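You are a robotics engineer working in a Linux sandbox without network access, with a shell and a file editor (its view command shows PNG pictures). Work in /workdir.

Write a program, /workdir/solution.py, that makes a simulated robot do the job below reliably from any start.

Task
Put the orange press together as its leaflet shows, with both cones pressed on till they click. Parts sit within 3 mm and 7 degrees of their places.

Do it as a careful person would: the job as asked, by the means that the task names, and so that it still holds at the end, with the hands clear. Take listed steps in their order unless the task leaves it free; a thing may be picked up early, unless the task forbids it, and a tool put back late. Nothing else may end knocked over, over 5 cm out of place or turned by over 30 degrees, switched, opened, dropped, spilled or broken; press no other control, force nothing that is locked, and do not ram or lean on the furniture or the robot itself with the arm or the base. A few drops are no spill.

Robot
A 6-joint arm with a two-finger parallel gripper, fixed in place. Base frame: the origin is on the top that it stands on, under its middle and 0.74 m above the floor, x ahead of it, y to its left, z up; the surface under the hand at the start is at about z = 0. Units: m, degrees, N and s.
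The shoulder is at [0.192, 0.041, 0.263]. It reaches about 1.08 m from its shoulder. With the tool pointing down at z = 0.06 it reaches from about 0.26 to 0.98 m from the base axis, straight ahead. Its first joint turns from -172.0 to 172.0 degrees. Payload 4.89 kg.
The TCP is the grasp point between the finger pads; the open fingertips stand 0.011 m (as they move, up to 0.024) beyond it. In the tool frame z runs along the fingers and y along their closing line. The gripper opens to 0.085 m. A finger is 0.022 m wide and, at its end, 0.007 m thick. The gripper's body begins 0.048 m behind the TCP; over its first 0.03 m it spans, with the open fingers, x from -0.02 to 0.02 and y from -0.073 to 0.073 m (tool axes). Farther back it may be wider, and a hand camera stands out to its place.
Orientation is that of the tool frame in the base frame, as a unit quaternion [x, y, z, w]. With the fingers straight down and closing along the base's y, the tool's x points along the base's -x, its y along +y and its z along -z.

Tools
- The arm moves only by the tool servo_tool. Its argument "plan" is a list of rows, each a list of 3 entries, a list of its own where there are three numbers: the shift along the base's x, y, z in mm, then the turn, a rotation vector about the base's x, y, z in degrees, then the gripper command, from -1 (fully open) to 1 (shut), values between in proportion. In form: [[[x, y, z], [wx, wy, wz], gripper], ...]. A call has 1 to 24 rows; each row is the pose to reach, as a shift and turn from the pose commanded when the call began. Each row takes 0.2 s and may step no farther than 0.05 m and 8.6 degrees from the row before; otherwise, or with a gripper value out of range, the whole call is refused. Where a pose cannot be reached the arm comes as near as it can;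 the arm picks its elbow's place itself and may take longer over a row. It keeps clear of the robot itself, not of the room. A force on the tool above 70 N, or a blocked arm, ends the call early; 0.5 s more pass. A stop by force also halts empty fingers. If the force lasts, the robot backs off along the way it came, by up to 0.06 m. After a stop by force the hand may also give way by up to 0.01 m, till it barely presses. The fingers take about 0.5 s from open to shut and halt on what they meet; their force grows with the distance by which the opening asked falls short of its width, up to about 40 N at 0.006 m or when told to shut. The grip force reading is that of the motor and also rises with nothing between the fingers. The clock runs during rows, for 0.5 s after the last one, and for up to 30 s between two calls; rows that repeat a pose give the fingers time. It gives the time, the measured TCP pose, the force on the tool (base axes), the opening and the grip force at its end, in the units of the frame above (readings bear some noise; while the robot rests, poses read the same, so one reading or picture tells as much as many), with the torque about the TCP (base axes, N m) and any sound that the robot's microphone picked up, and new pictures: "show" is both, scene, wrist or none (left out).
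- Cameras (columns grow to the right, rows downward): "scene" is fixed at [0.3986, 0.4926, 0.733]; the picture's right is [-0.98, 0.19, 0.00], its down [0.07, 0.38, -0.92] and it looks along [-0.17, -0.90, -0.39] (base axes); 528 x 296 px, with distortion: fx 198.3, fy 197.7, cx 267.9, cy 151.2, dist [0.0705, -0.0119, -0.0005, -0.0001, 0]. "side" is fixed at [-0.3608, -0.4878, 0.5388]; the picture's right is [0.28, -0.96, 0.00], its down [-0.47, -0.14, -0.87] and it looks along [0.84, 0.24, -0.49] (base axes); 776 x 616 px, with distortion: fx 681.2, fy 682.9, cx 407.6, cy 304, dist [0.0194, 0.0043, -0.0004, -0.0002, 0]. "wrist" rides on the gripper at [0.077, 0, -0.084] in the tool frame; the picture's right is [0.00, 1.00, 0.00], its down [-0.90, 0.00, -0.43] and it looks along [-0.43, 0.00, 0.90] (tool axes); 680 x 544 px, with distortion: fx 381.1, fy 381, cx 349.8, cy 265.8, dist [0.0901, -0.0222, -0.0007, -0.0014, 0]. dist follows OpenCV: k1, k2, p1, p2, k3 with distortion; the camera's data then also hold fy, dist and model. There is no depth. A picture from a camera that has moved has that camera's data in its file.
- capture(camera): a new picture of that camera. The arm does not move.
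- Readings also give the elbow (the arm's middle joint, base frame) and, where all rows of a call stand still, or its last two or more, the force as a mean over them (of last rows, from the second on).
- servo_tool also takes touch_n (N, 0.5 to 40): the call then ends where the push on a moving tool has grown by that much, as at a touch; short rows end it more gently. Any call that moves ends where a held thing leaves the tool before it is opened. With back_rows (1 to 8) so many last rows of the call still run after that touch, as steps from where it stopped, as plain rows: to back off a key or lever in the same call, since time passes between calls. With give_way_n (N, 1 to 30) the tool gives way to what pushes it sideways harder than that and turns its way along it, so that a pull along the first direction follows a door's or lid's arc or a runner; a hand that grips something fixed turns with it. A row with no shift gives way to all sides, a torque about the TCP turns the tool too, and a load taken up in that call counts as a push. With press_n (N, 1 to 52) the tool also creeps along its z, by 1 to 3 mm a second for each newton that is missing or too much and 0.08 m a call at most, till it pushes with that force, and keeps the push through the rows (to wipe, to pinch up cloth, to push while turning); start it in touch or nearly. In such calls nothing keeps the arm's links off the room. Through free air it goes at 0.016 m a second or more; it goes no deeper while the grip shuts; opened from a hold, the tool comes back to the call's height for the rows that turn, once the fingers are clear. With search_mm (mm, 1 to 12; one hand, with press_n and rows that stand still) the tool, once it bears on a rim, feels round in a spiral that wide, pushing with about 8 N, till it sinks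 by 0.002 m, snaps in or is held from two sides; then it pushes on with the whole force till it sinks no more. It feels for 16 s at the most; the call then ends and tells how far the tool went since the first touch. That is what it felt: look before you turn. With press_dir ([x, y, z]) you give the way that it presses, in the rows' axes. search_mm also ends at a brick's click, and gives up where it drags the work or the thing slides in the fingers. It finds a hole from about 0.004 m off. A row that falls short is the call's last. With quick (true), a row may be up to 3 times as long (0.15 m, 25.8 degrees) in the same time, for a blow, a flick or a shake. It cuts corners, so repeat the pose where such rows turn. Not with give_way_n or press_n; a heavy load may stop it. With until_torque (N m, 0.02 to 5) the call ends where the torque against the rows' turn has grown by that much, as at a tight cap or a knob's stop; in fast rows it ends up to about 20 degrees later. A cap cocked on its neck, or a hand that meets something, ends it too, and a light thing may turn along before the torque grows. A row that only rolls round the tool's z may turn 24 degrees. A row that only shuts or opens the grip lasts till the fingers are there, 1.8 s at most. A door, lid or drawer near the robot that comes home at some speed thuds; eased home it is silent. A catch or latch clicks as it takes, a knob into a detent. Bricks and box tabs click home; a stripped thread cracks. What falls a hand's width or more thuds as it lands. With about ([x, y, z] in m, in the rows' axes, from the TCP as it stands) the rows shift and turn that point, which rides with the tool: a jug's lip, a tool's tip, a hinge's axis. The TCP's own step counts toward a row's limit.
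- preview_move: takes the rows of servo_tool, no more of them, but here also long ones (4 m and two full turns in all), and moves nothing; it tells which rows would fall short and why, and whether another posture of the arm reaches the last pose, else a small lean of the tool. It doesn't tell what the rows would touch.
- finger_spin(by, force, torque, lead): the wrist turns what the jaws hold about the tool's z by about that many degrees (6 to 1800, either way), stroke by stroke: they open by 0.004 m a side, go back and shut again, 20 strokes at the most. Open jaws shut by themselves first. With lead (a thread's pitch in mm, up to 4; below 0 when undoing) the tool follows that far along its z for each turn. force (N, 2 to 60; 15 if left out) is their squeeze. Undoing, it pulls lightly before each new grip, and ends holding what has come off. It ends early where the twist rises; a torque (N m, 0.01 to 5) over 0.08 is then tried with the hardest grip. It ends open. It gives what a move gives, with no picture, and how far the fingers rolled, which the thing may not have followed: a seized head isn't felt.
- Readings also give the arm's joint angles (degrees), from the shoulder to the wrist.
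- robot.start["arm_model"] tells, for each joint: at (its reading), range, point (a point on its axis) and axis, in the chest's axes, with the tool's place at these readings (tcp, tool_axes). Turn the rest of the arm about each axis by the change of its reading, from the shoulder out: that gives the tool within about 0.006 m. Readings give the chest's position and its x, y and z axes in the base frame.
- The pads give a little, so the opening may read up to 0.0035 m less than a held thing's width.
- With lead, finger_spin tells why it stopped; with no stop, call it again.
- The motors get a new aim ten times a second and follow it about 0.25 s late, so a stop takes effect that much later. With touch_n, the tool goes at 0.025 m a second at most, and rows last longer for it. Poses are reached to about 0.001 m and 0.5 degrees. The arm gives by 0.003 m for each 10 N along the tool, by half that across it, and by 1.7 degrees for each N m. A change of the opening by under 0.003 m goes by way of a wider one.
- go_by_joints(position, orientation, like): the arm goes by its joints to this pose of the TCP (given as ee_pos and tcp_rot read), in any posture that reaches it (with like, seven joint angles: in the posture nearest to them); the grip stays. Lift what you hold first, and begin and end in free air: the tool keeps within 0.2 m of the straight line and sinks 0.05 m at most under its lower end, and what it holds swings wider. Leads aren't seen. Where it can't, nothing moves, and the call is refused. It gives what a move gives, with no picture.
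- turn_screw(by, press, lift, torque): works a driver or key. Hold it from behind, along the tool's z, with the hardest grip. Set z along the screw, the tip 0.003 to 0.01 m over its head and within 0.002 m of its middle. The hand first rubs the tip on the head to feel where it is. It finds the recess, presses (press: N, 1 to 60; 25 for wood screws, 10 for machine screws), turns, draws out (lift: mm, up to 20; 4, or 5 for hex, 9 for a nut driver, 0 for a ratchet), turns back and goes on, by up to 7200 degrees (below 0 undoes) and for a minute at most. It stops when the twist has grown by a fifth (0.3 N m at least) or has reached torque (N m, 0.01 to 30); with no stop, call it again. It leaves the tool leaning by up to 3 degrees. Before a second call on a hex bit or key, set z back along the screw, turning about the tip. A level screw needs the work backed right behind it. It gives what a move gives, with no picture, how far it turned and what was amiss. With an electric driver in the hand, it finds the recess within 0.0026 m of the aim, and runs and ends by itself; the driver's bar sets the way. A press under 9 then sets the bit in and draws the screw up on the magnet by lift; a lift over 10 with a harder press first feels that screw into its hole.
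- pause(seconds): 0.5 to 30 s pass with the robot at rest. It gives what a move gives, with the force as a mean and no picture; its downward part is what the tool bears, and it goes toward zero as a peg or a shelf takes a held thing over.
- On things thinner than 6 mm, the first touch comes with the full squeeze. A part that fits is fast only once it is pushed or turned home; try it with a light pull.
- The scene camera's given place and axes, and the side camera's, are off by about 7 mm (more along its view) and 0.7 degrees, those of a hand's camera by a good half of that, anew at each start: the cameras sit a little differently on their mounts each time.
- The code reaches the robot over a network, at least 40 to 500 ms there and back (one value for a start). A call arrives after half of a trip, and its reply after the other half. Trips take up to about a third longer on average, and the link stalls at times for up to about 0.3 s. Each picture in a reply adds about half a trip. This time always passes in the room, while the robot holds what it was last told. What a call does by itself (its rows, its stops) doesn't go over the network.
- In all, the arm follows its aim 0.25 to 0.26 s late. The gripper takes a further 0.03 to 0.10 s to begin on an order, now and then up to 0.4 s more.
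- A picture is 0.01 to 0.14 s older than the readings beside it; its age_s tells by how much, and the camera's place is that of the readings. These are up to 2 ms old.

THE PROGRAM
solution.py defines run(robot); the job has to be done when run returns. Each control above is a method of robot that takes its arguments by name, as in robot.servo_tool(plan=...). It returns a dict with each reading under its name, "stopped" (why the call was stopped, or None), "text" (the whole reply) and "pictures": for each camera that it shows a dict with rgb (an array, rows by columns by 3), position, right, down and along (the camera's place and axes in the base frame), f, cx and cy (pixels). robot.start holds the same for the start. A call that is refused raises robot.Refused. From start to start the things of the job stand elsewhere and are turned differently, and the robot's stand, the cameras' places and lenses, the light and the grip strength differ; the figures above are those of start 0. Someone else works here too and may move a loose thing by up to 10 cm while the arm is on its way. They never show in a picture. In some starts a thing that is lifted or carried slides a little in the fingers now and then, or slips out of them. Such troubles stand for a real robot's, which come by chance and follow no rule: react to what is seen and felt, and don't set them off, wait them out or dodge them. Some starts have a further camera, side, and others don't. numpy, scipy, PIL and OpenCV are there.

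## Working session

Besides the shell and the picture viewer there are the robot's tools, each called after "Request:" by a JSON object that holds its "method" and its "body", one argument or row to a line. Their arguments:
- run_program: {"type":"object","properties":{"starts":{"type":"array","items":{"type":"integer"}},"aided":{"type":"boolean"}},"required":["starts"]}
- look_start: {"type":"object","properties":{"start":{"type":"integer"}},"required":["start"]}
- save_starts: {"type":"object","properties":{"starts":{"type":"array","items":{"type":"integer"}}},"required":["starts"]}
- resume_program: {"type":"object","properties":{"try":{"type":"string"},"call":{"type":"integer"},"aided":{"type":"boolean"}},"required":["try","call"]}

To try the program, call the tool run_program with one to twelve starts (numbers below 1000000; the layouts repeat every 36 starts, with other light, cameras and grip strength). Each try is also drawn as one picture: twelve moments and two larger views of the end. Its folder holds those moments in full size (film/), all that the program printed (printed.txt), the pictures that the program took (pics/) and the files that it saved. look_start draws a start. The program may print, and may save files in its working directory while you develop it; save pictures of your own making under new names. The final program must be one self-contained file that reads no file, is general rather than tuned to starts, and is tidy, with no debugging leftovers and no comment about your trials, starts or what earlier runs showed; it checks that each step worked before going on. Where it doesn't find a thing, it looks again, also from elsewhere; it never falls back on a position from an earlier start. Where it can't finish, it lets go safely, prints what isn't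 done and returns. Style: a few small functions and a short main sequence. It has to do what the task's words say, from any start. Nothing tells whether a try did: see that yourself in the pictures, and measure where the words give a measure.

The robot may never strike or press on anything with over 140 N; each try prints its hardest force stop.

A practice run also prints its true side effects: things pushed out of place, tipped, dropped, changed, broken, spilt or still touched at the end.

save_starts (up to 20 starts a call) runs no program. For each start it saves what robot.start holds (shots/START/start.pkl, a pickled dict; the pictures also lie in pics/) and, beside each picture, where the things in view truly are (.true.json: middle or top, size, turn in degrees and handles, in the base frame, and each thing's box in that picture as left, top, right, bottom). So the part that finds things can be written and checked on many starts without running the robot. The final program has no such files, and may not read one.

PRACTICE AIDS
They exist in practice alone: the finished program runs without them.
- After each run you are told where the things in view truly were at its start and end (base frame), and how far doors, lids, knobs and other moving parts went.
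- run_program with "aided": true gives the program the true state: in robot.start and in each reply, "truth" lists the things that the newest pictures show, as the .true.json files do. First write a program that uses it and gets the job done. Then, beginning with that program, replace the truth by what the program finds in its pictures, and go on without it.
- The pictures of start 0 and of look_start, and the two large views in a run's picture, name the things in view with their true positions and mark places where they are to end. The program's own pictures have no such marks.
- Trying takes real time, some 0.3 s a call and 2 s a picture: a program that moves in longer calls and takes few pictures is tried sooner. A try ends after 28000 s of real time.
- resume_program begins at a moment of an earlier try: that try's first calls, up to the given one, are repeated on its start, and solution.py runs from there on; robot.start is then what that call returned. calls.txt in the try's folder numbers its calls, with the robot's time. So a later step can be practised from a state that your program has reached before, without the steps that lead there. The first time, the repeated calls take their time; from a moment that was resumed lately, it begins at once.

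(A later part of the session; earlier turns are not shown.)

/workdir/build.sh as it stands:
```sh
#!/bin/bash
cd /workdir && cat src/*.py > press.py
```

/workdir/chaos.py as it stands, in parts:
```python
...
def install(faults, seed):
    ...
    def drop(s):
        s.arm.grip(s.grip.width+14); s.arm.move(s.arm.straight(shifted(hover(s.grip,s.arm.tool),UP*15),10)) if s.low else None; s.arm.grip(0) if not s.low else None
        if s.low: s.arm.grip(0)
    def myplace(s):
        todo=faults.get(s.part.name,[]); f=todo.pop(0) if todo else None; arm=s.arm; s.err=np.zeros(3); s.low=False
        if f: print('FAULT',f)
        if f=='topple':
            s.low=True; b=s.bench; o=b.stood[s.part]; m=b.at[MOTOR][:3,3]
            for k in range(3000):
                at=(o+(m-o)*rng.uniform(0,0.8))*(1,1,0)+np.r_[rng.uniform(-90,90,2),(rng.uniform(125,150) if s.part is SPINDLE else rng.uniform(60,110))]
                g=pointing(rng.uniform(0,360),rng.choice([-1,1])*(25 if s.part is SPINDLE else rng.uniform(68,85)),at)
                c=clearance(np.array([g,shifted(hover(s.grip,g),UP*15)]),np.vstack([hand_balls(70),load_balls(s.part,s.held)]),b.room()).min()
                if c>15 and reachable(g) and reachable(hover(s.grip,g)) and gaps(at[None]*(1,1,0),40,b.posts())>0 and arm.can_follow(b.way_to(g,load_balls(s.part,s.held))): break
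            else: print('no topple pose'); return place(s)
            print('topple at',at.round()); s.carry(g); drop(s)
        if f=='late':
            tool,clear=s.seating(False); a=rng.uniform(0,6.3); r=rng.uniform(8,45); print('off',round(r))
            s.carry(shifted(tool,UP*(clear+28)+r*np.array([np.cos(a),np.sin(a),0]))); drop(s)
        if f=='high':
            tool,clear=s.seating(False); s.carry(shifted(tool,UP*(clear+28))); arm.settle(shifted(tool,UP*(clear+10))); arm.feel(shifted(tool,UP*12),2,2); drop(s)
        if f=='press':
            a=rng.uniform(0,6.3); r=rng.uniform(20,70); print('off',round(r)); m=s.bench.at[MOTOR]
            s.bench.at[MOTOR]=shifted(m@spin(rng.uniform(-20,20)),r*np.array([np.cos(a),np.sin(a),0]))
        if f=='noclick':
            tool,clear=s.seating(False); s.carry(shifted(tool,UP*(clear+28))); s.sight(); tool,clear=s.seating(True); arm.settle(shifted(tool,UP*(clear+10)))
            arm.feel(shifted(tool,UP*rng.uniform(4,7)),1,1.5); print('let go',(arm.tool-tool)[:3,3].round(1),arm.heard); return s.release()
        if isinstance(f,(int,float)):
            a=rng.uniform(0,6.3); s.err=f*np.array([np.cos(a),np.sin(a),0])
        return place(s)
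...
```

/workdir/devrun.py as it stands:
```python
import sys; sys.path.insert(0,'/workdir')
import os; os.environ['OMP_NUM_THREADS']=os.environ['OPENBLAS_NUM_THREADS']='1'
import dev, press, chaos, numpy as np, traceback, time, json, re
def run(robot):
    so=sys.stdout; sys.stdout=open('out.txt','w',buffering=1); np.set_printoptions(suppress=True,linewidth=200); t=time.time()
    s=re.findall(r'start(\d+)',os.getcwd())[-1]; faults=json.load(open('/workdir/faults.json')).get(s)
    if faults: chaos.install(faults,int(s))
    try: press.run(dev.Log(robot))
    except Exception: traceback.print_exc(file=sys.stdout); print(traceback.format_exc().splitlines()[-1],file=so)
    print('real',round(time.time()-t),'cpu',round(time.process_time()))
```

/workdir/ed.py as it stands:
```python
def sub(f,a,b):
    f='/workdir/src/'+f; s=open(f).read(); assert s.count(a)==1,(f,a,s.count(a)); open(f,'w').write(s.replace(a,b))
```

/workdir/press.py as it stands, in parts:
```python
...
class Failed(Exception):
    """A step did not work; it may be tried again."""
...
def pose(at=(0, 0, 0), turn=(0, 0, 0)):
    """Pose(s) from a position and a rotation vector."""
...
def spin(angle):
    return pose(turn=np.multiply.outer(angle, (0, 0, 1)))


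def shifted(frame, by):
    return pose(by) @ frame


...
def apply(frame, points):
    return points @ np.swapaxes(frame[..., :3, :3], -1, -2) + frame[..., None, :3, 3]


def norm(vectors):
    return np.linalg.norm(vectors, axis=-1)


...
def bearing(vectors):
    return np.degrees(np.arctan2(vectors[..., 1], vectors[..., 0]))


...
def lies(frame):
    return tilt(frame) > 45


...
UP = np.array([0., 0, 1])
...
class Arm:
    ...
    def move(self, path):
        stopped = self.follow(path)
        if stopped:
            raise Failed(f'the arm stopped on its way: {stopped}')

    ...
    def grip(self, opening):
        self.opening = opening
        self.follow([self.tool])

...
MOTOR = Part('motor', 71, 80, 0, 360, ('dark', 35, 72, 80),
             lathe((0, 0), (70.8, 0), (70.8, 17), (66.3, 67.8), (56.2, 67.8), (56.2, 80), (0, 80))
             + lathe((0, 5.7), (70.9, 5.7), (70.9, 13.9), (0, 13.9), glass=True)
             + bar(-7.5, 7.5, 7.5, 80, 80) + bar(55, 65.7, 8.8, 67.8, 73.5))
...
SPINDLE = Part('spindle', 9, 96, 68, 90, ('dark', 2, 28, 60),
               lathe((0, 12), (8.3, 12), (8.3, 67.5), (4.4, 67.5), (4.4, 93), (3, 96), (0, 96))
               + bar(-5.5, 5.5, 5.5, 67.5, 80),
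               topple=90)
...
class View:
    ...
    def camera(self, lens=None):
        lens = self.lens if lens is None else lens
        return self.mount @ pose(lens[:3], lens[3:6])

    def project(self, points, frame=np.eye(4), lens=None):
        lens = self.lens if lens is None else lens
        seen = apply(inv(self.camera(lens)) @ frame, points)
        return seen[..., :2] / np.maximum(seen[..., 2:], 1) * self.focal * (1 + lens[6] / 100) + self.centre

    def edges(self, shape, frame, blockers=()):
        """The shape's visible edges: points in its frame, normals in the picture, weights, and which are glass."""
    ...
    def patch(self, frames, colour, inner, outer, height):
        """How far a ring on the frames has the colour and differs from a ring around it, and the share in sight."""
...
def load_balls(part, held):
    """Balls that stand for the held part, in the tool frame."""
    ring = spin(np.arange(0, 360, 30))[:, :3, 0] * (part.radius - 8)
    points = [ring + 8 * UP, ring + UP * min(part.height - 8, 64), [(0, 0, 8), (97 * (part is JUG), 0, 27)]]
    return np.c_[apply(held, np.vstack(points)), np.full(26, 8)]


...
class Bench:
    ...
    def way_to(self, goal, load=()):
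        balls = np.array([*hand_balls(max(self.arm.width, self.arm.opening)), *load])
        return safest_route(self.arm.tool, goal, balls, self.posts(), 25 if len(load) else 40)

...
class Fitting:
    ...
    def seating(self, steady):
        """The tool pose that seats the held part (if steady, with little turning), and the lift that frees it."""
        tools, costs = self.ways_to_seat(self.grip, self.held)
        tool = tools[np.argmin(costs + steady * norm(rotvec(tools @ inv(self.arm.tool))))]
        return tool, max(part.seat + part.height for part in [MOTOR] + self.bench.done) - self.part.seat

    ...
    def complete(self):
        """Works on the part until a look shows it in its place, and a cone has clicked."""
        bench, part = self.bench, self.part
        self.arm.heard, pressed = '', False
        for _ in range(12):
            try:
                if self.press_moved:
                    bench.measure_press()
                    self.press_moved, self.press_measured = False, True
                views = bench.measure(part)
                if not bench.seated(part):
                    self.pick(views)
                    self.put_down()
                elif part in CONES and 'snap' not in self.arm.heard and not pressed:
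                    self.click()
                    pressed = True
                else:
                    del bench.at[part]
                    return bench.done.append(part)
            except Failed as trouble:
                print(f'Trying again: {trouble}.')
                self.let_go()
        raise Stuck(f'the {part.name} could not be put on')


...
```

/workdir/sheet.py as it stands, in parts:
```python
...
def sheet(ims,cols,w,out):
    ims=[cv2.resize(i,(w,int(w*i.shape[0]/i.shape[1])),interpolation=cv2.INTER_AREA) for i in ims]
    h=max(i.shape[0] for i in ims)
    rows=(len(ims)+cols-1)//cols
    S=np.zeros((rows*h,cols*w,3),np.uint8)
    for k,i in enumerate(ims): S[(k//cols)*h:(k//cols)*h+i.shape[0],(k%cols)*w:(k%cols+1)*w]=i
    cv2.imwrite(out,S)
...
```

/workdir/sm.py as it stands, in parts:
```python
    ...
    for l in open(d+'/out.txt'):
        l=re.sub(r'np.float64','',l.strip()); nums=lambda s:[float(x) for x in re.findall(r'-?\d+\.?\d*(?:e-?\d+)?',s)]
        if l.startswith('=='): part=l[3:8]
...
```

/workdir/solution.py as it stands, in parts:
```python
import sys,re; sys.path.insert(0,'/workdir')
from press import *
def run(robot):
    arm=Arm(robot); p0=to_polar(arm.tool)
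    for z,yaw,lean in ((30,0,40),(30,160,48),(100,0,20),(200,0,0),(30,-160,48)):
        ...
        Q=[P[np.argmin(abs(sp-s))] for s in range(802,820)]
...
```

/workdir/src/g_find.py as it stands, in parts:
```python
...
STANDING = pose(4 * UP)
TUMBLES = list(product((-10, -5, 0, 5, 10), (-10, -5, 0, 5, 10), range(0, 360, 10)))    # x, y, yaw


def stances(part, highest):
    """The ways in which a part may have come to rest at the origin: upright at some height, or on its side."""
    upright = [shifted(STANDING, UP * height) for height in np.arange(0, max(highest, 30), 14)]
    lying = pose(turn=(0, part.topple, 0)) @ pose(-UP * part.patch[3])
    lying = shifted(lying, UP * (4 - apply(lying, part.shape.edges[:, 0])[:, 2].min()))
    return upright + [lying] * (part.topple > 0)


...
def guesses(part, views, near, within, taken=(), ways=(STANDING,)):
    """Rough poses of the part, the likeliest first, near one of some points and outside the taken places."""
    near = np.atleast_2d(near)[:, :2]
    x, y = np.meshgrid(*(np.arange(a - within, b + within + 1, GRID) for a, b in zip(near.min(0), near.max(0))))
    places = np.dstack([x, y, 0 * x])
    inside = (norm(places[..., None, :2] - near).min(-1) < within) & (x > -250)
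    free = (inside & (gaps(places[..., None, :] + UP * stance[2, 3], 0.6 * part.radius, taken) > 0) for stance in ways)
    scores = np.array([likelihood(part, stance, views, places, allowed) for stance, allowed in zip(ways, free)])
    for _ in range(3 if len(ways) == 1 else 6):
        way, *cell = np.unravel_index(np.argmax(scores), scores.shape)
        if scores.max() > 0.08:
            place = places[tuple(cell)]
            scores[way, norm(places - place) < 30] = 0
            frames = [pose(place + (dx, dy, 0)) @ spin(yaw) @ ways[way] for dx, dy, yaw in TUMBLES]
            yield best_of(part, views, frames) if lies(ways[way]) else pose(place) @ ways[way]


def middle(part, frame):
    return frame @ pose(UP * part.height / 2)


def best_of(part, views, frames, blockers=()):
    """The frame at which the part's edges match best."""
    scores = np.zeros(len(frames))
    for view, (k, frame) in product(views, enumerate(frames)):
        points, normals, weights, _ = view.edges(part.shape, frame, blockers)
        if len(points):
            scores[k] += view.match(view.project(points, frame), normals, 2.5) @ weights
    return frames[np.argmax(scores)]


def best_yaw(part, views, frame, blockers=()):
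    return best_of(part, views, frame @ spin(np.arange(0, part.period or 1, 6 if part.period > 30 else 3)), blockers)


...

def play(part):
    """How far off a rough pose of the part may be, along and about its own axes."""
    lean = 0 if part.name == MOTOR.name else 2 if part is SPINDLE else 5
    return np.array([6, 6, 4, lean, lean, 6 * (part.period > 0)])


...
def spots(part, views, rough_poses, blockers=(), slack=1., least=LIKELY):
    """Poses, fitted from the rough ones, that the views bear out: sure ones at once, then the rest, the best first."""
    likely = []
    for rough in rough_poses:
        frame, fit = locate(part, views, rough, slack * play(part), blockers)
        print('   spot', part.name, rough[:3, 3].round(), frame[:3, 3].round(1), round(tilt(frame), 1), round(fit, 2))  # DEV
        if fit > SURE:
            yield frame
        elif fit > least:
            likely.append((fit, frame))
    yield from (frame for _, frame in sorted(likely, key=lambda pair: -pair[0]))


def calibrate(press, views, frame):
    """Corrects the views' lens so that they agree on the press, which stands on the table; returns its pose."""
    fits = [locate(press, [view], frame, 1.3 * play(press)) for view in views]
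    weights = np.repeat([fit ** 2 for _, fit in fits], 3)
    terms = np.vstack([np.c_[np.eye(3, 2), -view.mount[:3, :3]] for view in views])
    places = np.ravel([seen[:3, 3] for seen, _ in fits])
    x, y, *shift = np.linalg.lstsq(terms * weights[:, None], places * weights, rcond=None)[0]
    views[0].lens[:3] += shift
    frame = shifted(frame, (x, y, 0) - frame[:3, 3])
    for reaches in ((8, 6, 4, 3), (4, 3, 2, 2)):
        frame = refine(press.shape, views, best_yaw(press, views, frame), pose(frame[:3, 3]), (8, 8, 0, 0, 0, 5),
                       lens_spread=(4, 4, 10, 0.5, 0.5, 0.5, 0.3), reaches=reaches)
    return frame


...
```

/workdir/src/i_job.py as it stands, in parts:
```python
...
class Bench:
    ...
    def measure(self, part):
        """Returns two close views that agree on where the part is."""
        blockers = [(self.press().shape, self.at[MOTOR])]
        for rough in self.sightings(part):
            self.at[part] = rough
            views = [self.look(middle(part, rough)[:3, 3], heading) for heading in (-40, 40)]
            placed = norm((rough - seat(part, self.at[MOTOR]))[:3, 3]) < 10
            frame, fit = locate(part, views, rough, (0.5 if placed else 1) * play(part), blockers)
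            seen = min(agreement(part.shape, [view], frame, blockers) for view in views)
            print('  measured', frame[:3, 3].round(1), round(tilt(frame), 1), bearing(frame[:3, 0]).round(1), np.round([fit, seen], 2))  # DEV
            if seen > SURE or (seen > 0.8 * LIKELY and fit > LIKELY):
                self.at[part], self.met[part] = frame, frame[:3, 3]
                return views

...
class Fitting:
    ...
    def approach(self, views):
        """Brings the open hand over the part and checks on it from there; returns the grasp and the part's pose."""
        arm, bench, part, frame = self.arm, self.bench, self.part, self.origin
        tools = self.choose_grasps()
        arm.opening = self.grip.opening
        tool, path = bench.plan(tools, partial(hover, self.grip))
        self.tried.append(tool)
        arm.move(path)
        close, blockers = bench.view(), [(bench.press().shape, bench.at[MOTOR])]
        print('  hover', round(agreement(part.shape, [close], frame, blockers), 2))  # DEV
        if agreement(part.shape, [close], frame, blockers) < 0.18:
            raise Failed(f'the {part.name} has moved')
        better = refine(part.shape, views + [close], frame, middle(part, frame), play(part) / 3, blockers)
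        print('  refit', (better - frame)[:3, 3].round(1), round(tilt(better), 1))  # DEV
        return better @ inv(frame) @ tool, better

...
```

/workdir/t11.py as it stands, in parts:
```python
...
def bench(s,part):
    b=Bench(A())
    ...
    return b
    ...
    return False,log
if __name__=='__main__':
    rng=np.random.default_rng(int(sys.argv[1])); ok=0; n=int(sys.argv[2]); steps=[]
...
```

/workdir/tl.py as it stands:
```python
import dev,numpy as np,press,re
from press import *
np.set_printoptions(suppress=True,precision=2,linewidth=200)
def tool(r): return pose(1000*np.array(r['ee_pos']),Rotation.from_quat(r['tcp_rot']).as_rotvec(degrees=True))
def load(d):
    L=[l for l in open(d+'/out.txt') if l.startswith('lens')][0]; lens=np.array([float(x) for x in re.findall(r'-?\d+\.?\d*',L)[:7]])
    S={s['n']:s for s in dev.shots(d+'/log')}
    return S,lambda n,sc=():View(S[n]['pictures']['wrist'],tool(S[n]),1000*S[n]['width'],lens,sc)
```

View /workdir/a.png

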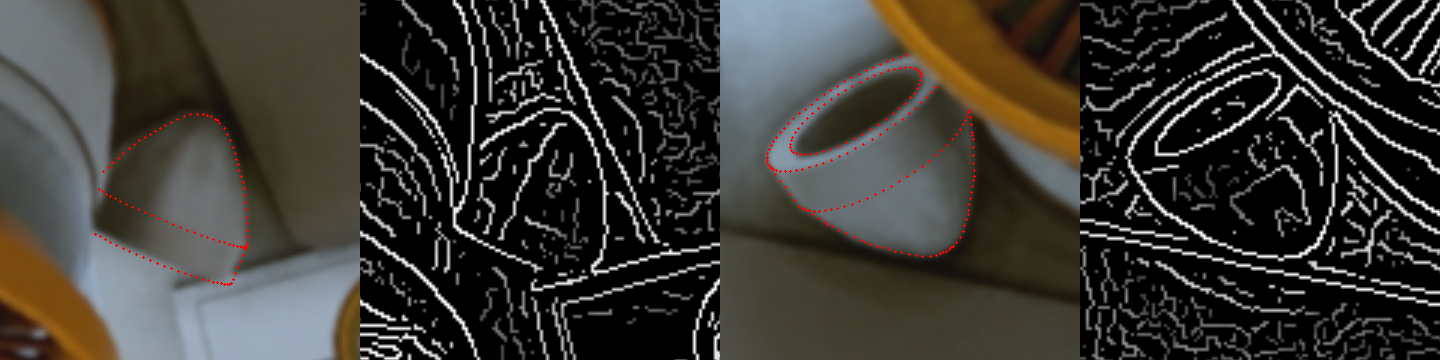

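```bash
cd /workdir && python3 - <<'E'
from ed import sub
sub('g_find.py',"""            frames = [pose(place + (dx, dy, 0)) @ spin(yaw) @ ways[way] for dx, dy, yaw in TUMBLES]
            yield best_of(part, views, frames) if lies(ways[way]) else pose(place) @ ways[way]
""","""            frames = by_match(part, views, pose(place) @ spin(np.arange(0, 360 if lies(ways[way]) else 1, 6)) @ ways[way])
            sectors = np.unique(bearing(frames[:, :3, 2]) // 60, return_index=True)[1]
            yield from frames[np.sort(sectors)[:4]]
""")
sub('g_find.py',"TUMBLES = list(product((-10, -5, 0, 5, 10), (-10, -5, 0, 5, 10), range(0, 360, 10)))    # x, y, yaw\n","")
sub('g_find.py','''def best_of(part, views, frames, blockers=()):
    """The frame at which the part's edges match best."""''','''def by_match(part, views, frames, blockers=()):
    """The frames, those first at which the part's edges match best."""''')
sub('g_find.py',"    return frames[np.argmax(scores)]\n","    return frames[np.argsort(-scores)]\n")
sub('g_find.py',"    return best_of(part, views, frame @ spin(np.arange(0, part.period or 1, 6 if part.period > 30 else 3)), blockers)\n",
"    yaws = np.arange(0, part.period or 1, 6 if part.period > 30 else 3)\n    return by_match(part, views, frame @ spin(yaws), blockers)[0]\n")
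sub('g_find.py',"""            frames = by_match(part, views, pose(place) @ spin(np.arange(0, 360 if lies(ways[way]) else 1, 6)) @ ways[way])
""","""            yaws = np.arange(0, 360 if lies(ways[way]) else 1, 6)
            frames = by_match(part, views, pose(place) @ spin(yaws) @ ways[way])
""")
E
./build.sh; sed -i '/^v=V(261/,$d' t14.py; time OMP_NUM_THREADS=1 python3 t14.py | awk '$NF>0.22 || NF<3'
```

```text
near
   spot large cone [ 588. -425.   37.] [ 590.7 -423.5   20.5] 95.0 0.35
   spot large cone [ 429. -226.   37.] [ 439.3 -221.2   54.1] 112.7 0.26
scan
   spot large cone [ 958. -497.   37.] [ 963.  -499.8   32. ] 111.4 0.23
   spot large cone [ 959. -499.   37.] [ 963.6 -500.8   31.4] 110.5 0.26
   spot large cone [ 958. -501.   37.] [ 964.3 -502.2   30.5] 110.1 0.27
   spot large cone [ 750. -517.   37.] [ 744.4 -517.3   40.7] 105.8 0.41
   spot large cone [ 986. -498.   37.] [ 988.5 -491.7   37.1] 116.0 0.27
real	0m44.862s
user	0m44.722s
sys	0m0.292s
```

```bash
cd /workdir && python3 - <<'E'
from ed import sub
sub('g_find.py',"    return frame @ pose(UP * part.height / 2)\n","    return pose(apply(frame, UP[None] * part.height / 2)[0])\n")
sub('g_find.py','''def play(part):
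    """How far off a rough pose of the part may be, along and about its own axes."""
    lean = 0 if part.name == MOTOR.name else 2 if part is SPINDLE else 5
    return np.array([6, 6, 4, lean, lean, 6 * (part.period > 0)])
''','''def play(part, frame):
    """How far off this rough pose of the part may be, along and about the base's axes."""
    lean = 0 if part.name == MOTOR.name else 2 if part is SPINDLE else 5
    return np.array([6, 6, 3, 3.5, 3.5, 12] if lies(frame) else [6, 6, 4, lean, lean, 6 * (part.period > 0)])
''')
sub('g_find.py',"slack * play(part), blockers","slack * play(part, rough), blockers")
sub('g_find.py',"1.3 * play(press))","1.3 * play(press, frame))")
sub('i_job.py',"(0.5 if placed else 1) * play(part), blockers","(0.5 if placed else 1) * play(part, rough), blockers")
sub('i_job.py',"play(part) / 3, blockers","play(part, frame) / 3, blockers")
E
./build.sh; time OMP_NUM_THREADS=1 python3 t14.py | awk '$NF>0.22 || NF<3'
```

```text
near
   spot large cone [ 588. -425.   37.] [ 592.5 -416.4   36.3] 125.3 0.51
   spot large cone [ 606. -407.   18.] [ 606.4 -412.5   15.3] 10.7 0.23
   spot large cone [ 608. -270.   37.] [ 606.4 -274.3   30.2] 120.1 0.23
scan
   spot large cone [ 958. -497.   37.] [ 962.6 -500.    33.1] 112.8 0.23
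   spot large cone [ 959. -499.   37.] [ 963.1 -500.4   32.8] 113.2 0.25
   spot large cone [ 958. -501.   37.] [ 962.1 -499.9   33.6] 114.3 0.25
   spot large cone [ 750. -517.   37.] [ 744.6 -517.4   40.2] 106.3 0.37
real	0m44.738s
user	0m44.539s
sys	0m0.312s
```

```bash
cd /workdir && python3 - <<'E'
s=open('chaos.py').read()
s=s.replace("        if f=='noclick':","""        if f=='slip':
            tool,clear=s.seating(False); path=s.bench.way_to(shifted(tool,UP*(clear+28)),load_balls(s.part,s.held)); i=int(rng.integers(len(path)//4,len(path)+1))
            if i>6: arm.move(path[:i-6])
            rows=arm.rows([*path,path[-1],path[-1]][max(0,i-6):i+2])
            for r in rows[-2:]: r[2]=1-2*min(85,s.grip.width+16)/85
            arm.reply=arm.robot.servo_tool(plan=rows); print('dropped at',(arm.tool@s.held)[:3,3].round(),'from press',norm((arm.tool@s.held-s.bench.at[MOTOR])[:2,3]).round()); arm.opening=0
            raise Failed('the fingers are empty')
        if f=='noclick':""")
open('chaos.py','w').write(s)
E
cat > mk.py <<'E'
import sys,json,random
N=['jug','spindle','pulp disc','basket','sweeper','small cone','large cone','cover']
F={}
for s in sys.argv[2:]:
    random.seed(int(s)); P=[float(x) for x in sys.argv[1].split(',')]; F[s]={n:['slip'] for n,p in zip(N,P) if random.random()<p}
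json.dump(F,open('faults.json','w')); print({k:[n[:3] for n in v] for k,v in F.items()})
E
python3 mk.py .6,.2,.8,.7,.8,1,1,1 180 181 182 183 184 185; cp devrun.py solution.py
```

```text
{'180': ['jug', 'pul', 'bas', 'swe', 'sma', 'lar', 'cov'], '181': ['jug', 'spi', 'pul', 'bas', 'swe', 'sma', 'lar', 'cov'], '182': ['jug', 'bas', 'swe', 'sma', 'lar', 'cov'], '183': ['jug', 'pul', 'bas', 'swe', 'sma', 'lar', 'cov'], '184': ['jug', 'swe', 'sma', 'lar', 'cov'], '185': ['pul', 'bas', 'swe', 'sma', 'lar', 'cov']}
```

Request:
{"method": "run_program", "body": {
  "starts": [180,181,182,183,184,185]
}}

```text
start 180: the program ran to its end; ended at 613 s after 338 calls; force stops 0; side effects: none; picture: runs/037_start180/film.png
truly, at the start (base frame, m): press motor middle [0.53, -0.334, 0.04], turned 180.0 degrees; juice jug middle [0.752, -0.166, 0.042], turned 76.0 degrees; drive spindle middle [0.375, -0.249, 0.056], turned 180.0 degrees; pulp disc middle [0.873, -0.407, 0.019], turned -179.0 degrees; strainer basket middle [0.337, -0.455, 0.027], turned 155.0 degrees; pulp sweeper middle [0.701, -0.375, 0.021], turned 68.0 degrees; dust cover middle [0.195, -0.264, 0.053], turned 180.0 degrees; small cone middle [0.122, -0.504, 0.025], turned 80.0 degrees; large cone middle [1.056, -0.326, 0.026], turned -35.0 degrees; parts board middle [0.275, -0.334, 0.016], turned 180.0 degrees
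truly, at the end (base frame, m): press motor middle [0.53, -0.334, 0.04], turned 180.0 degrees; juice jug middle [0.512, -0.333, 0.104], turned -180.0 degrees; drive spindle middle [0.53, -0.334, 0.116], turned 180.0 degrees; pulp disc middle [0.53, -0.333, 0.123], turned 120.0 degrees; strainer basket middle [0.439, -0.403, 0.068], turned 156.0 degrees; pulp sweeper middle [0.702, -0.378, 0.021], turned 64.0 degrees; dust cover middle [0.195, -0.264, 0.053], turned 180.0 degrees; small cone middle [0.122, -0.504, 0.025], turned 80.0 degrees; large cone middle [1.056, -0.326, 0.026], turned -35.0 degrees; parts board middle [0.275, -0.334, 0.016], turned 180.0 degrees

start 181: the program ran to its end; ended at 303 s after 123 calls; force stops 0; side effects: none; picture: runs/037_start181/film.png
truly, at the start (base frame, m): press motor middle [0.536, -0.343, 0.04], turned 172.0 degrees; juice jug middle [0.772, -0.152, 0.042], turned -179.0 degrees; drive spindle middle [0.365, -0.267, 0.056], turned -179.0 degrees; pulp disc middle [0.925, -0.369, 0.019], turned -40.0 degrees; strainer basket middle [0.345, -0.533, 0.024], turned -84.0 degrees; pulp sweeper middle [0.737, -0.387, 0.021], turned 165.0 degrees; dust cover middle [0.271, -0.269, 0.053], turned 93.0 degrees; small cone middle [0.094, -0.512, 0.025], turned 158.0 degrees; large cone middle [0.931, -0.187, 0.034], turned -8.0 degrees; parts board middle [0.267, -0.353, 0.016], turned -179.0 degrees
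truly, at the end (base frame, m): press motor middle [0.536, -0.343, 0.04], turned 172.0 degrees; juice jug middle [0.503, -0.189, 0.056], turned 150.0 degrees; drive spindle middle [0.365, -0.267, 0.056], turned -179.0 degrees; pulp disc middle [0.925, -0.369, 0.019], turned -40.0 degrees; strainer basket middle [0.345, -0.533, 0.024], turned -84.0 degrees; pulp sweeper middle [0.737, -0.387, 0.021], turned 165.0 degrees; dust cover middle [0.271, -0.269, 0.053], turned 93.0 degrees; small cone middle [0.094, -0.512, 0.025], turned 158.0 degrees; large cone middle [0.931, -0.187, 0.034], turned -8.0 degrees; parts board middle [0.267, -0.353, 0.016], turned -179.0 degrees

start 182: the program ran to its end; ended at 287 s after 122 calls; force stops 0; side effects: none; picture: runs/037_start182/film.png
truly, at the start (base frame, m): press motor middle [0.534, -0.342, 0.04], turned -179.0 degrees; juice jug middle [0.539, -0.138, 0.036], turned 80.0 degrees; drive spindle middle [0.366, -0.266, 0.056], turned -180.0 degrees; pulp disc middle [0.875, -0.414, 0.019], turned 180.0 degrees; strainer basket middle [0.341, -0.417, 0.027], turned -180.0 degrees; pulp sweeper middle [0.758, -0.205, 0.021], turned -82.0 degrees; dust cover middle [0.325, -0.166, 0.05], turned 86.0 degrees; small cone middle [0.195, -0.49, 0.029], turned 17.0 degrees; large cone middle [0.928, -0.187, 0.032], turned -136.0 degrees; parts board middle [0.266, -0.351, 0.016], turned -180.0 degrees
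truly, at the end (base frame, m): press motor middle [0.534, -0.342, 0.04], turned -179.0 degrees; juice jug middle [0.559, -0.256, 0.079], turned -166.0 degrees; drive spindle middle [0.366, -0.266, 0.056], turned -180.0 degrees; pulp disc middle [0.875, -0.414, 0.019], turned 180.0 degrees; strainer basket middle [0.341, -0.417, 0.027], turned -180.0 degrees; pulp sweeper middle [0.758, -0.205, 0.021], turned -82.0 degrees; dust cover middle [0.325, -0.166, 0.05], turned 86.0 degrees; small cone middle [0.195, -0.49, 0.029], turned 17.0 degrees; large cone middle [0.928, -0.187, 0.032], turned -136.0 degrees; parts board middle [0.266, -0.351, 0.016], turned -180.0 degrees

start 183: the program ran to its end; ended at 276 s after 125 calls; force stops 0; side effects: none; picture: runs/037_start183/film.png
truly, at the start (base frame, m): press motor middle [0.535, -0.232, 0.04], turned 175.0 degrees; juice jug middle [0.748, -0.249, 0.044], turned -159.0 degrees; drive spindle middle [0.378, -0.277, 0.056], turned 180.0 degrees; pulp disc middle [0.882, -0.417, 0.019], turned -179.0 degrees; strainer basket middle [0.352, -0.428, 0.027], turned 180.0 degrees; pulp sweeper middle [0.717, -0.425, 0.021], turned -159.0 degrees; dust cover middle [0.198, -0.291, 0.053], turned 180.0 degrees; small cone middle [0.312, -0.293, 0.029], turned 178.0 degrees; large cone middle [0.924, -0.252, 0.034], turned -6.0 degrees; parts board middle [0.277, -0.362, 0.016], turned 180.0 degrees
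truly, at the end (base frame, m): press motor middle [0.535, -0.232, 0.04], turned 175.0 degrees; juice jug middle [0.518, -0.23, 0.104], turned 174.0 degrees; drive spindle middle [0.378, -0.277, 0.056], turned 180.0 degrees; pulp disc middle [0.882, -0.417, 0.019], turned -179.0 degrees; strainer basket middle [0.352, -0.428, 0.027], turned 180.0 degrees; pulp sweeper middle [0.717, -0.425, 0.021], turned -159.0 degrees; dust cover middle [0.198, -0.291, 0.053], turned 180.0 degrees; small cone middle [0.312, -0.293, 0.029], turned 178.0 degrees; large cone middle [0.924, -0.252, 0.034], turned -6.0 degrees; parts board middle [0.277, -0.362, 0.016], turned 180.0 degrees

start 184: the program ran to its end; ended at 827 s after 416 calls; force stops 0; side effects: none; picture: runs/037_start184/film.png
truly, at the start (base frame, m): press motor middle [0.525, -0.225, 0.04], turned 5.0 degrees; juice jug middle [0.748, -0.205, 0.044], turned 126.0 degrees; drive spindle middle [0.367, -0.252, 0.056], turned -178.0 degrees; pulp disc middle [0.95, -0.373, 0.018], turned 70.0 degrees; strainer basket middle [0.39, -0.457, 0.027], turned 86.0 degrees; pulp sweeper middle [0.71, -0.419, 0.021], turned -160.0 degrees; dust cover middle [0.187, -0.273, 0.053], turned -178.0 degrees; small cone middle [0.223, -0.5, 0.026], turned -38.0 degrees; large cone middle [0.929, -0.232, 0.034], turned -105.0 degrees
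truly, at the end (base frame, m): press motor middle [0.525, -0.225, 0.04], turned 5.0 degrees; juice jug middle [0.543, -0.223, 0.104], turned 5.0 degrees; drive spindle middle [0.525, -0.225, 0.116], turned -175.0 degrees; pulp disc middle [0.525, -0.226, 0.123], turned 65.0 degrees; strainer basket middle [0.525, -0.225, 0.136], turned 120.0 degrees; pulp sweeper middle [0.525, -0.226, 0.137], turned -176.0 degrees; dust cover middle [0.187, -0.273, 0.053], turned -178.0 degrees; small cone middle [0.525, -0.225, 0.171], turned 23.0 degrees; large cone middle [0.673, -0.244, 0.034], turned -120.0 degrees; parts board middle [0.27, -0.341, 0.016], turned -178.0 degrees

start 185: the program ran to its end; ended at 911 s after 520 calls; force stops 0; side effects: none; picture: runs/037_start185/film.png
truly, at the start (base frame, m): press motor middle [0.485, -0.373, 0.04], turned 87.0 degrees; juice jug middle [0.693, -0.168, 0.042], turned 49.0 degrees; drive spindle middle [0.331, -0.271, 0.056], turned 176.0 degrees; pulp disc middle [0.825, -0.414, 0.019], turned -180.0 degrees; strainer basket middle [0.281, -0.51, 0.026], turned -108.0 degrees; pulp sweeper middle [0.66, -0.419, 0.021], turned -160.0 degrees; dust cover middle [0.151, -0.275, 0.053], turned 176.0 degrees; small cone middle [0.268, -0.355, 0.029], turned -149.0 degrees; large cone middle [0.984, -0.338, 0.026], turned 177.0 degrees; parts board middle [0.735, -0.334, 0.004], turned 180.0 degrees; orange press leaflet middle [0.73, -0.575, 0.133], turned 180.0 degrees
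truly, at the end (base frame, m): press motor middle [0.485, -0.373, 0.04], turned 87.0 degrees; juice jug middle [0.487, -0.355, 0.104], turned 87.0 degrees; drive spindle middle [0.485, -0.373, 0.116], turned 177.0 degrees; pulp disc middle [0.486, -0.372, 0.123], turned 147.0 degrees; strainer basket middle [0.486, -0.372, 0.136], turned -79.0 degrees; pulp sweeper middle [0.485, -0.373, 0.137], turned 177.0 degrees; dust cover middle [0.486, -0.373, 0.188], turned -174.0 degrees; small cone middle [0.485, -0.373, 0.171], turned -162.0 degrees; large cone middle [0.485, -0.373, 0.179], turned -12.0 degrees; parts board middle [0.226, -0.35, 0.016], turned 176.0 degrees
```

```bash
cd /workdir; for s in 180 181 182 183 184 185; do echo "--- $s"; grep -E "^==|dropped|Trying|Stopped|Trace" runs/037_start$s/out.txt | sed 's/np.float64//g; s/Trying again: //' | cut -c1-70 | uniq -c | awk '{$1=($1>1?"x"$1:""); printf "%s |", $0} END{print ""}'; done; sed -n '/FAULT/,$p' runs/037_start183/out.txt | sed 's/np.float64//g' | cut -c1-110 | head -24
```

```text
--- 180
 == jug 59.6 | the fingers are empty. | dropped at [ 672. -255. 124.] from press 163.0 |x2 the fingers are empty. | == spindle 274.9 | == pulp disc 335.8 | dropped at [ 640. -370. 195.] from press 116.0 | the fingers are empty. | == basket 446.4 | dropped at [ 476. -381. 200.] from press 71.0 | the fingers are empty. | Stopped: the basket was not found. Not in place: basket, sweeper, smal |
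--- 181
 == jug 68.6 | dropped at [ 554. -336. 123.] from press 19.0 | the fingers are empty. | Stopped: the jug was not found. Not in place: jug, spindle, pulp disc, |
--- 182
 == jug 65.6 | dropped at [ 534. -341. 124.] from press 1.0 | the fingers are empty. | Stopped: the jug was not found. Not in place: jug, spindle, pulp disc, |
--- 183
 == jug 58.5 | dropped at [ 535. -231. 108.] from press 2.0 | the fingers are empty. | Stopped: the jug was not found. Not in place: jug, spindle, pulp disc, |
--- 184
 == jug 61.5 | dropped at [ 634. -231. 123.] from press 109.0 | the fingers are empty. | == spindle 189.8 | == pulp disc 251.7 | == basket 307.0 | == sweeper 362.3 | dropped at [ 710. -418. 176.] from press 267.0 | the fingers are empty. | == small cone 466.8 | dropped at [ 374. -414. 198.] from press 242.0 | the fingers are empty. | == large cone 574.7 | dropped at [ 639. -241. 233.] from press 115.0 | the fingers are empty. | Stopped: the large cone was not found. Not in place: large cone, cover |
--- 185
 == jug 59.4 | == spindle 125.1 | == pulp disc 186.8 | dropped at [ 706. -415. 195.] from press 225.0 | the fingers are empty. | == basket 291.8 | dropped at [ 323. -491. 200.] from press 201.0 | the fingers are empty. | == sweeper 394.2 | the fingers are empty. | the sweeper has moved. | == small cone 540.8 | dropped at [ 415. -379. 200.] from press 70.0 | the fingers are empty. | == large cone 642.8 | the fingers are empty. | == cover 805.8 | dropped at [ 268. -348. 234.] from press 219.0 | the fingers are empty. |
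FAULT slip
dropped at [ 535. -231.  108.] from press 2.0
Trying again: the fingers are empty.
  measured [ 764.3 -246.    58.1] 7.1 38.8 [0.07 0.03]
   spot jug [ 617. -340.   18.] [ 620.1 -334.2   13.5] 1.5 0.11
   spot jug [ 622. -330.   32.] [ 624.1 -333.    36. ] 3.8 0.12
   spot jug [ 617. -345.    4.] [ 611.8 -343.5    4.8] 7.1 0.1
   spot jug [ 622. -330.   46.] [ 623.2 -333.3   44.9] 6.1 0.12
   spot jug [ 632. -145.   18.] [ 630.2 -131.2   13.9] 16.2 0.14
   spot jug [ 907. -240.    4.] [ 896.  -251.2    5.6] 6.0 0.13
   spot jug [ 907. -240.    4.] [ 899.9 -250.9    2.2] 4.8 0.1
   spot jug [ 882. -250.   18.] [ 883.8 -248.9   15.7] 10.8 0.09
   spot jug [ 697. -255.    4.] [ 688.9 -255.4   -0.8] 3.3 0.08
   spot jug [ 607. -350.    4.] [ 601.2 -355.8    5.8] 5.2 0.08
   spot jug [ 617. -345.   18.] [ 616.2 -349.6   20.2] 7.9 0.08
   spot jug [ 877. -245.   32.] [ 881.9 -246.8   24.1] 7.2 0.09
   spot jug [ 780. -529.   18.] [ 782.6 -525.7   19. ] 3.3 0.15
   spot jug [ 795. -544.    4.] [ 798.3 -543.2    3.9] 0.8 0.13
   spot jug [ 495. -359.   32.] [ 497.2 -358.3   28.2] 6.1 0.16
   spot jug [ 500. -364.   18.] [ 500.2 -362.1   19.2] 7.1 0.14
   spot jug [ 500. -364.    4.] [ 501.9 -360.9    4.3] 6.7 0.14
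   spot jug [ 770. -519.   32.] [ 778.2 -521.8   27.3] 5.7 0.16
   spot jug [ 780. -529.   18.] [ 787.4 -531.6   22.3] 9.3 0.18
   spot jug [ 800. -539.    4.] [ 793.3 -546.    -1.5] 3.9 0.13
```

```bash
cd /workdir && cat > crop.py <<'E'
"""crop.py run x y z [half]: the logged view that shows this point best, after the last drop."""
from tl import *
import sys,sheet
def crop(d,p,half=130,after=0):
    S,V=load(d); best=None; last=S[max(S)]['tag']
    for n in S:
        if S[n]['tag']!=last or n<after: continue
        v=V(n); px=v.project(np.array([p]))[0]; dist=norm(v.camera()[:3,3]-p); r=half*381/dist
        sc=dist+3*norm(px-(340,250))+(0 if n>max(S)-70 else 500)
        if best is None or sc<best[0]: best=(sc,n,px,r)
    _,n,px,r=best; im=S[n]['pictures']['wrist']['rgb'][:,:,::-1].copy()
    im=cv2.resize(cv2.getRectSubPix(im,(int(2*r),int(2*r)),tuple(map(float,px))),(380,380)); cv2.putText(im,d[-3:]+':'+str(n),(8,28),0,0.9,(0,0,255),2); return im
if __name__=='__main__':
    a=sys.argv[1:]; sheet.sheet([crop('runs/'+a[i],np.array([float(x) for x in a[i+1].split(',')])) for i in range(0,len(a),2)],5,300,'a.png')
E
python3 crop.py 037_start180 439,-403,68 037_start181 503,-189,56 037_start182 559,-256,79 037_start183 518,-230,104 037_start184 673,-244,34
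```

```text
(no output)
```

View /workdir/a.png

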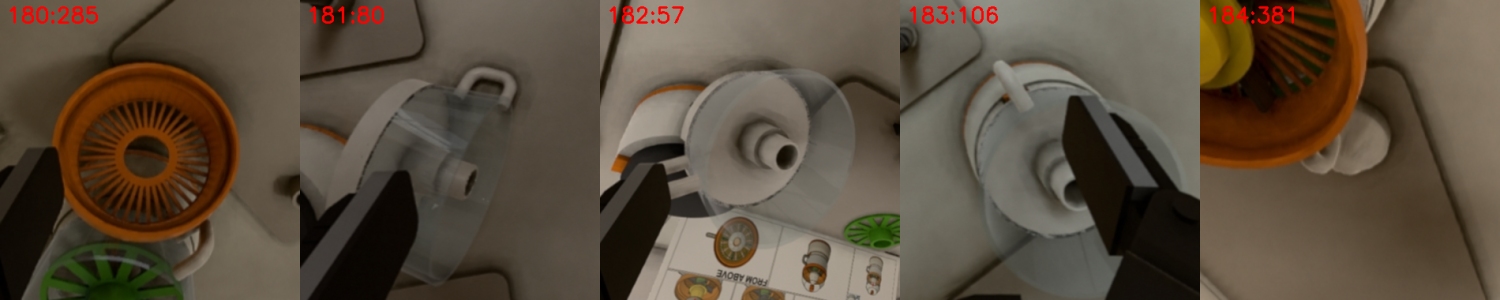

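```bash
cd /workdir && cp -r src old/src_v5 && sed -n '1,72p' src/g_find.py | grep -n "" | sed -n '8,70p' | cut -d: -f2- | head -0; python3 - <<'E'
from ed import sub
s=open('chaos.py').read()
s=s.replace("if f=='slip':","if f in ('slip','near'):")
s=s.replace("            if i>6: arm.move","            if f=='near': i=int(np.argmax(norm((path@s.held-s.bench.at[MOTOR])[:,:2,3])<rng.uniform(35,150)))\n            if i>6: arm.move")
s=s.replace("; arm.opening=0\n","; arm.opening=0; arm.reply['width']=0\n")
open('chaos.py','w').write(s)

sub('g_find.py','''def stances(part, highest):
    """The ways in which a part may have come to rest at the origin: upright at some height, or on its side."""
    upright = [shifted(STANDING, UP * height) for height in np.arange(0, max(highest, 30), 14)]
    lying = pose(turn=(0, part.topple, 0)) @ pose(-UP * part.patch[3])
    lying = shifted(lying, UP * (4 - apply(lying, part.shape.edges[:, 0])[:, 2].min()))
    return upright + [lying] * (part.topple > 0)
''','''def bottom(part, frame):
    return apply(frame, part.shape.edges[:, 0])[:, 2].min()


def stance(part, angle, height):
    """The part tilted by the angle, with its patch over the origin and its lowest point just above the height."""
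    frame = pose(turn=(0, angle, 0)) @ pose(-UP * part.patch[3])
    return shifted(frame, UP * (height + 4 - bottom(part, frame)))


def stances(part, highest, leaning=False):
    """The ways in which a part may have come to rest: upright or on its side, or else leaning on something."""
    if leaning:
        angles = range(20, 141 if part.topple else 101, 20)
        return [stance(part, *way) for way in product(angles, [0, *np.arange(80, highest, 20)])]
    upright = [stance(part, 0, height) for height in np.arange(0, max(highest, 30), 14)]
    return upright + [stance(part, part.topple, 0)] * (part.topple > 0)
''')
E
sed -n '/^def sweep/,/^def middle/p' src/g_find.py | head -5; grep -n "stance" src/*.py | cut -c1-140
```

```text
def sweep(part, stance, view, places):
    """Per place: how well the part, resting there, matches the view, and how much of it is in sight."""
    eye = view.camera()[:3, 3]
    frames = pose(places) @ spin(bearing(eye - places))
    tint, sight = view.tinted(part, frames @ stance)
src/b_arm.py:150:def viewpoints(target, heading, posts, incline=35, distance=200):
src/b_arm.py:152:    wish = np.array([azimuth(target) + heading, incline, distance])
src/g_find.py:14:def stance(part, angle, height):
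src/g_find.py:20:def stances(part, highest, leaning=False):
src/g_find.py:24:        return [stance(part, *way) for way in product(angles, [0, *np.arange(80, highest, 20)])]
src/g_find.py:25:    upright = [stance(part, 0, height) for height in np.arange(0, max(highest, 30), 14)]
src/g_find.py:26:    return upright + [stance(part, part.topple, 0)] * (part.topple > 0)
src/g_find.py:29:def sweep(part, stance, view, places):
src/g_find.py:33:    tint, sight = view.tinted(part, frames @ stance)
src/g_find.py:34:    if lies(stance):
src/g_find.py:35:        tint = np.maximum(tint, view.tinted(part, frames @ spin(180) @ stance)[0])
src/g_find.py:37:    yaws = np.arange(0, 360 if lies(stance) else 90 if part is SWEEPER else 1, 10)
src/g_find.py:38:    for ring, turn in product(np.unique(rings[tint * sight > 0.3]), spin(yaws) @ stance):
src/g_find.py:49:def likelihood(part, stance, views, places, allowed):
src/g_find.py:53:        pixels = view.project(places + apply(stance, UP[None] * part.patch[3]))
src/g_find.py:57:            score[here], sight[here] = sweep(part, stance, view, places[here])
src/g_find.py:69:    free = (inside & (gaps(places[..., None, :] + UP * stance[2, 3], 0.6 * part.radius, taken) > 0) for stance in ways)
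src/g_find.py:70:    scores = np.array([likelihood(part, stance, views, places, allowed) for stance, allowed in zip(ways, free)])
src/i_job.py:53:    def look(self, target, heading, incline=35, distance=200):
src/i_job.py:54:        self.arm.opening, tools = OPEN, viewpoints(target, heading, self.room(), incline, distance)
src/i_job.py:98:                rough_poses = guesses(model, views, last, 220, solid, stances(model, last[2]))
src/i_job.py:103:                rough_poses = guesses(model, views, [*self.stood.values()], within, taken, stances(model, 0))
```

```bash
cd /workdir && ls && wc -l src/*.py && cat faults.json && diff -r old/src_v5 src
```

```text
__pycache__
a.png
both.sh
brief.py
build.sh
chaos.py
crop.py
data
dev.py
devrun.py
dims.py
droprun.py
dv.py
ed.py
ev.sh
faults.json
final.py
final.sh
fits.pkl
geo.py
hough.py
i0.pkl
i1.pkl
i2.pkl
lib0.py
mk.py
o1.txt
o2.txt
old
p0.png
pics
press.py
runs
sheet.py
shots
show.sh
slips.py
sm.py
solution.py
src
st.py
start0
t.py
t1.py
t10.py
t11.py
t12.py
t13.py
t14.py
t15.py
t2.py
t3.py
t4.py
t5.py
t6.py
t7.py
t8.py
t9.py
tab.py
tab.txt
tl.py
tr.py
   77 src/a_head.py
  251 src/b_arm.py
  101 src/c_shape.py
   55 src/d_parts.py
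  127 src/e_view.py
   70 src/f_fit.py
  161 src/g_find.py
  116 src/h_grasp.py
  359 src/i_job.py
 1317 total
{"180": {"jug": ["slip"], "pulp disc": ["slip"], "basket": ["slip"], "sweeper": ["slip"], "small cone": ["slip"], "large cone": ["slip"], "cover": ["slip"]}, "181": {"jug": ["slip"], "spindle": ["slip"], "pulp disc": ["slip"], "basket": ["slip"], "sweeper": ["slip"], "small cone": ["slip"], "large cone": ["slip"], "cover": ["slip"]}, "182": {"jug": ["slip"], "basket": ["slip"], "sweeper": ["slip"], "small cone": ["slip"], "large cone": ["slip"], "cover": ["slip"]}, "183": {"jug": ["slip"], "pulp disc": ["slip"], "basket": ["slip"], "sweeper": ["slip"], "small cone": ["slip"], "large cone": ["slip"], "cover": ["slip"]}, "184": {"jug": ["slip"], "sweeper": ["slip"], "small cone": ["slip"], "large cone": ["slip"], "cover": ["slip"]}, "185": {"pulp disc": ["slip"], "basket": ["slip"], "sweeper": ["slip"], "small cone": ["slip"], "large cone": ["slip"], "cover": ["slip"]}}diff -r old/src_v5/g_find.py src/g_find.py
10,15c10,26
< def stances(part, highest):
<     """The ways in which a part may have come to rest at the origin: upright at some height, or on its side."""
<     upright = [shifted(STANDING, UP * height) for height in np.arange(0, max(highest, 30), 14)]
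<     lying = pose(turn=(0, part.topple, 0)) @ pose(-UP * part.patch[3])
<     lying = shifted(lying, UP * (4 - apply(lying, part.shape.edges[:, 0])[:, 2].min()))
<     return upright + [lying] * (part.topple > 0)
---
> def bottom(part, frame):
>     return apply(frame, part.shape.edges[:, 0])[:, 2].min()
> 
> 
> def stance(part, angle, height):
>     """The part tilted by the angle, with its patch over the origin and its lowest point just above the height."""
>     frame = pose(turn=(0, angle, 0)) @ pose(-UP * part.patch[3])
>     return shifted(frame, UP * (height + 4 - bottom(part, frame)))
> 
> 
> def stances(part, highest, leaning=False):
>     """The ways in which a part may have come to rest: upright or on its side, or else leaning on something."""
>     if leaning:
>         angles = range(20, 141 if part.topple else 101, 20)
>         return [stance(part, *way) for way in product(angles, [0, *np.arange(80, highest, 20)])]
>     upright = [stance(part, 0, height) for height in np.arange(0, max(highest, 30), 14)]
>     return upright + [stance(part, part.topple, 0)] * (part.topple > 0)
```

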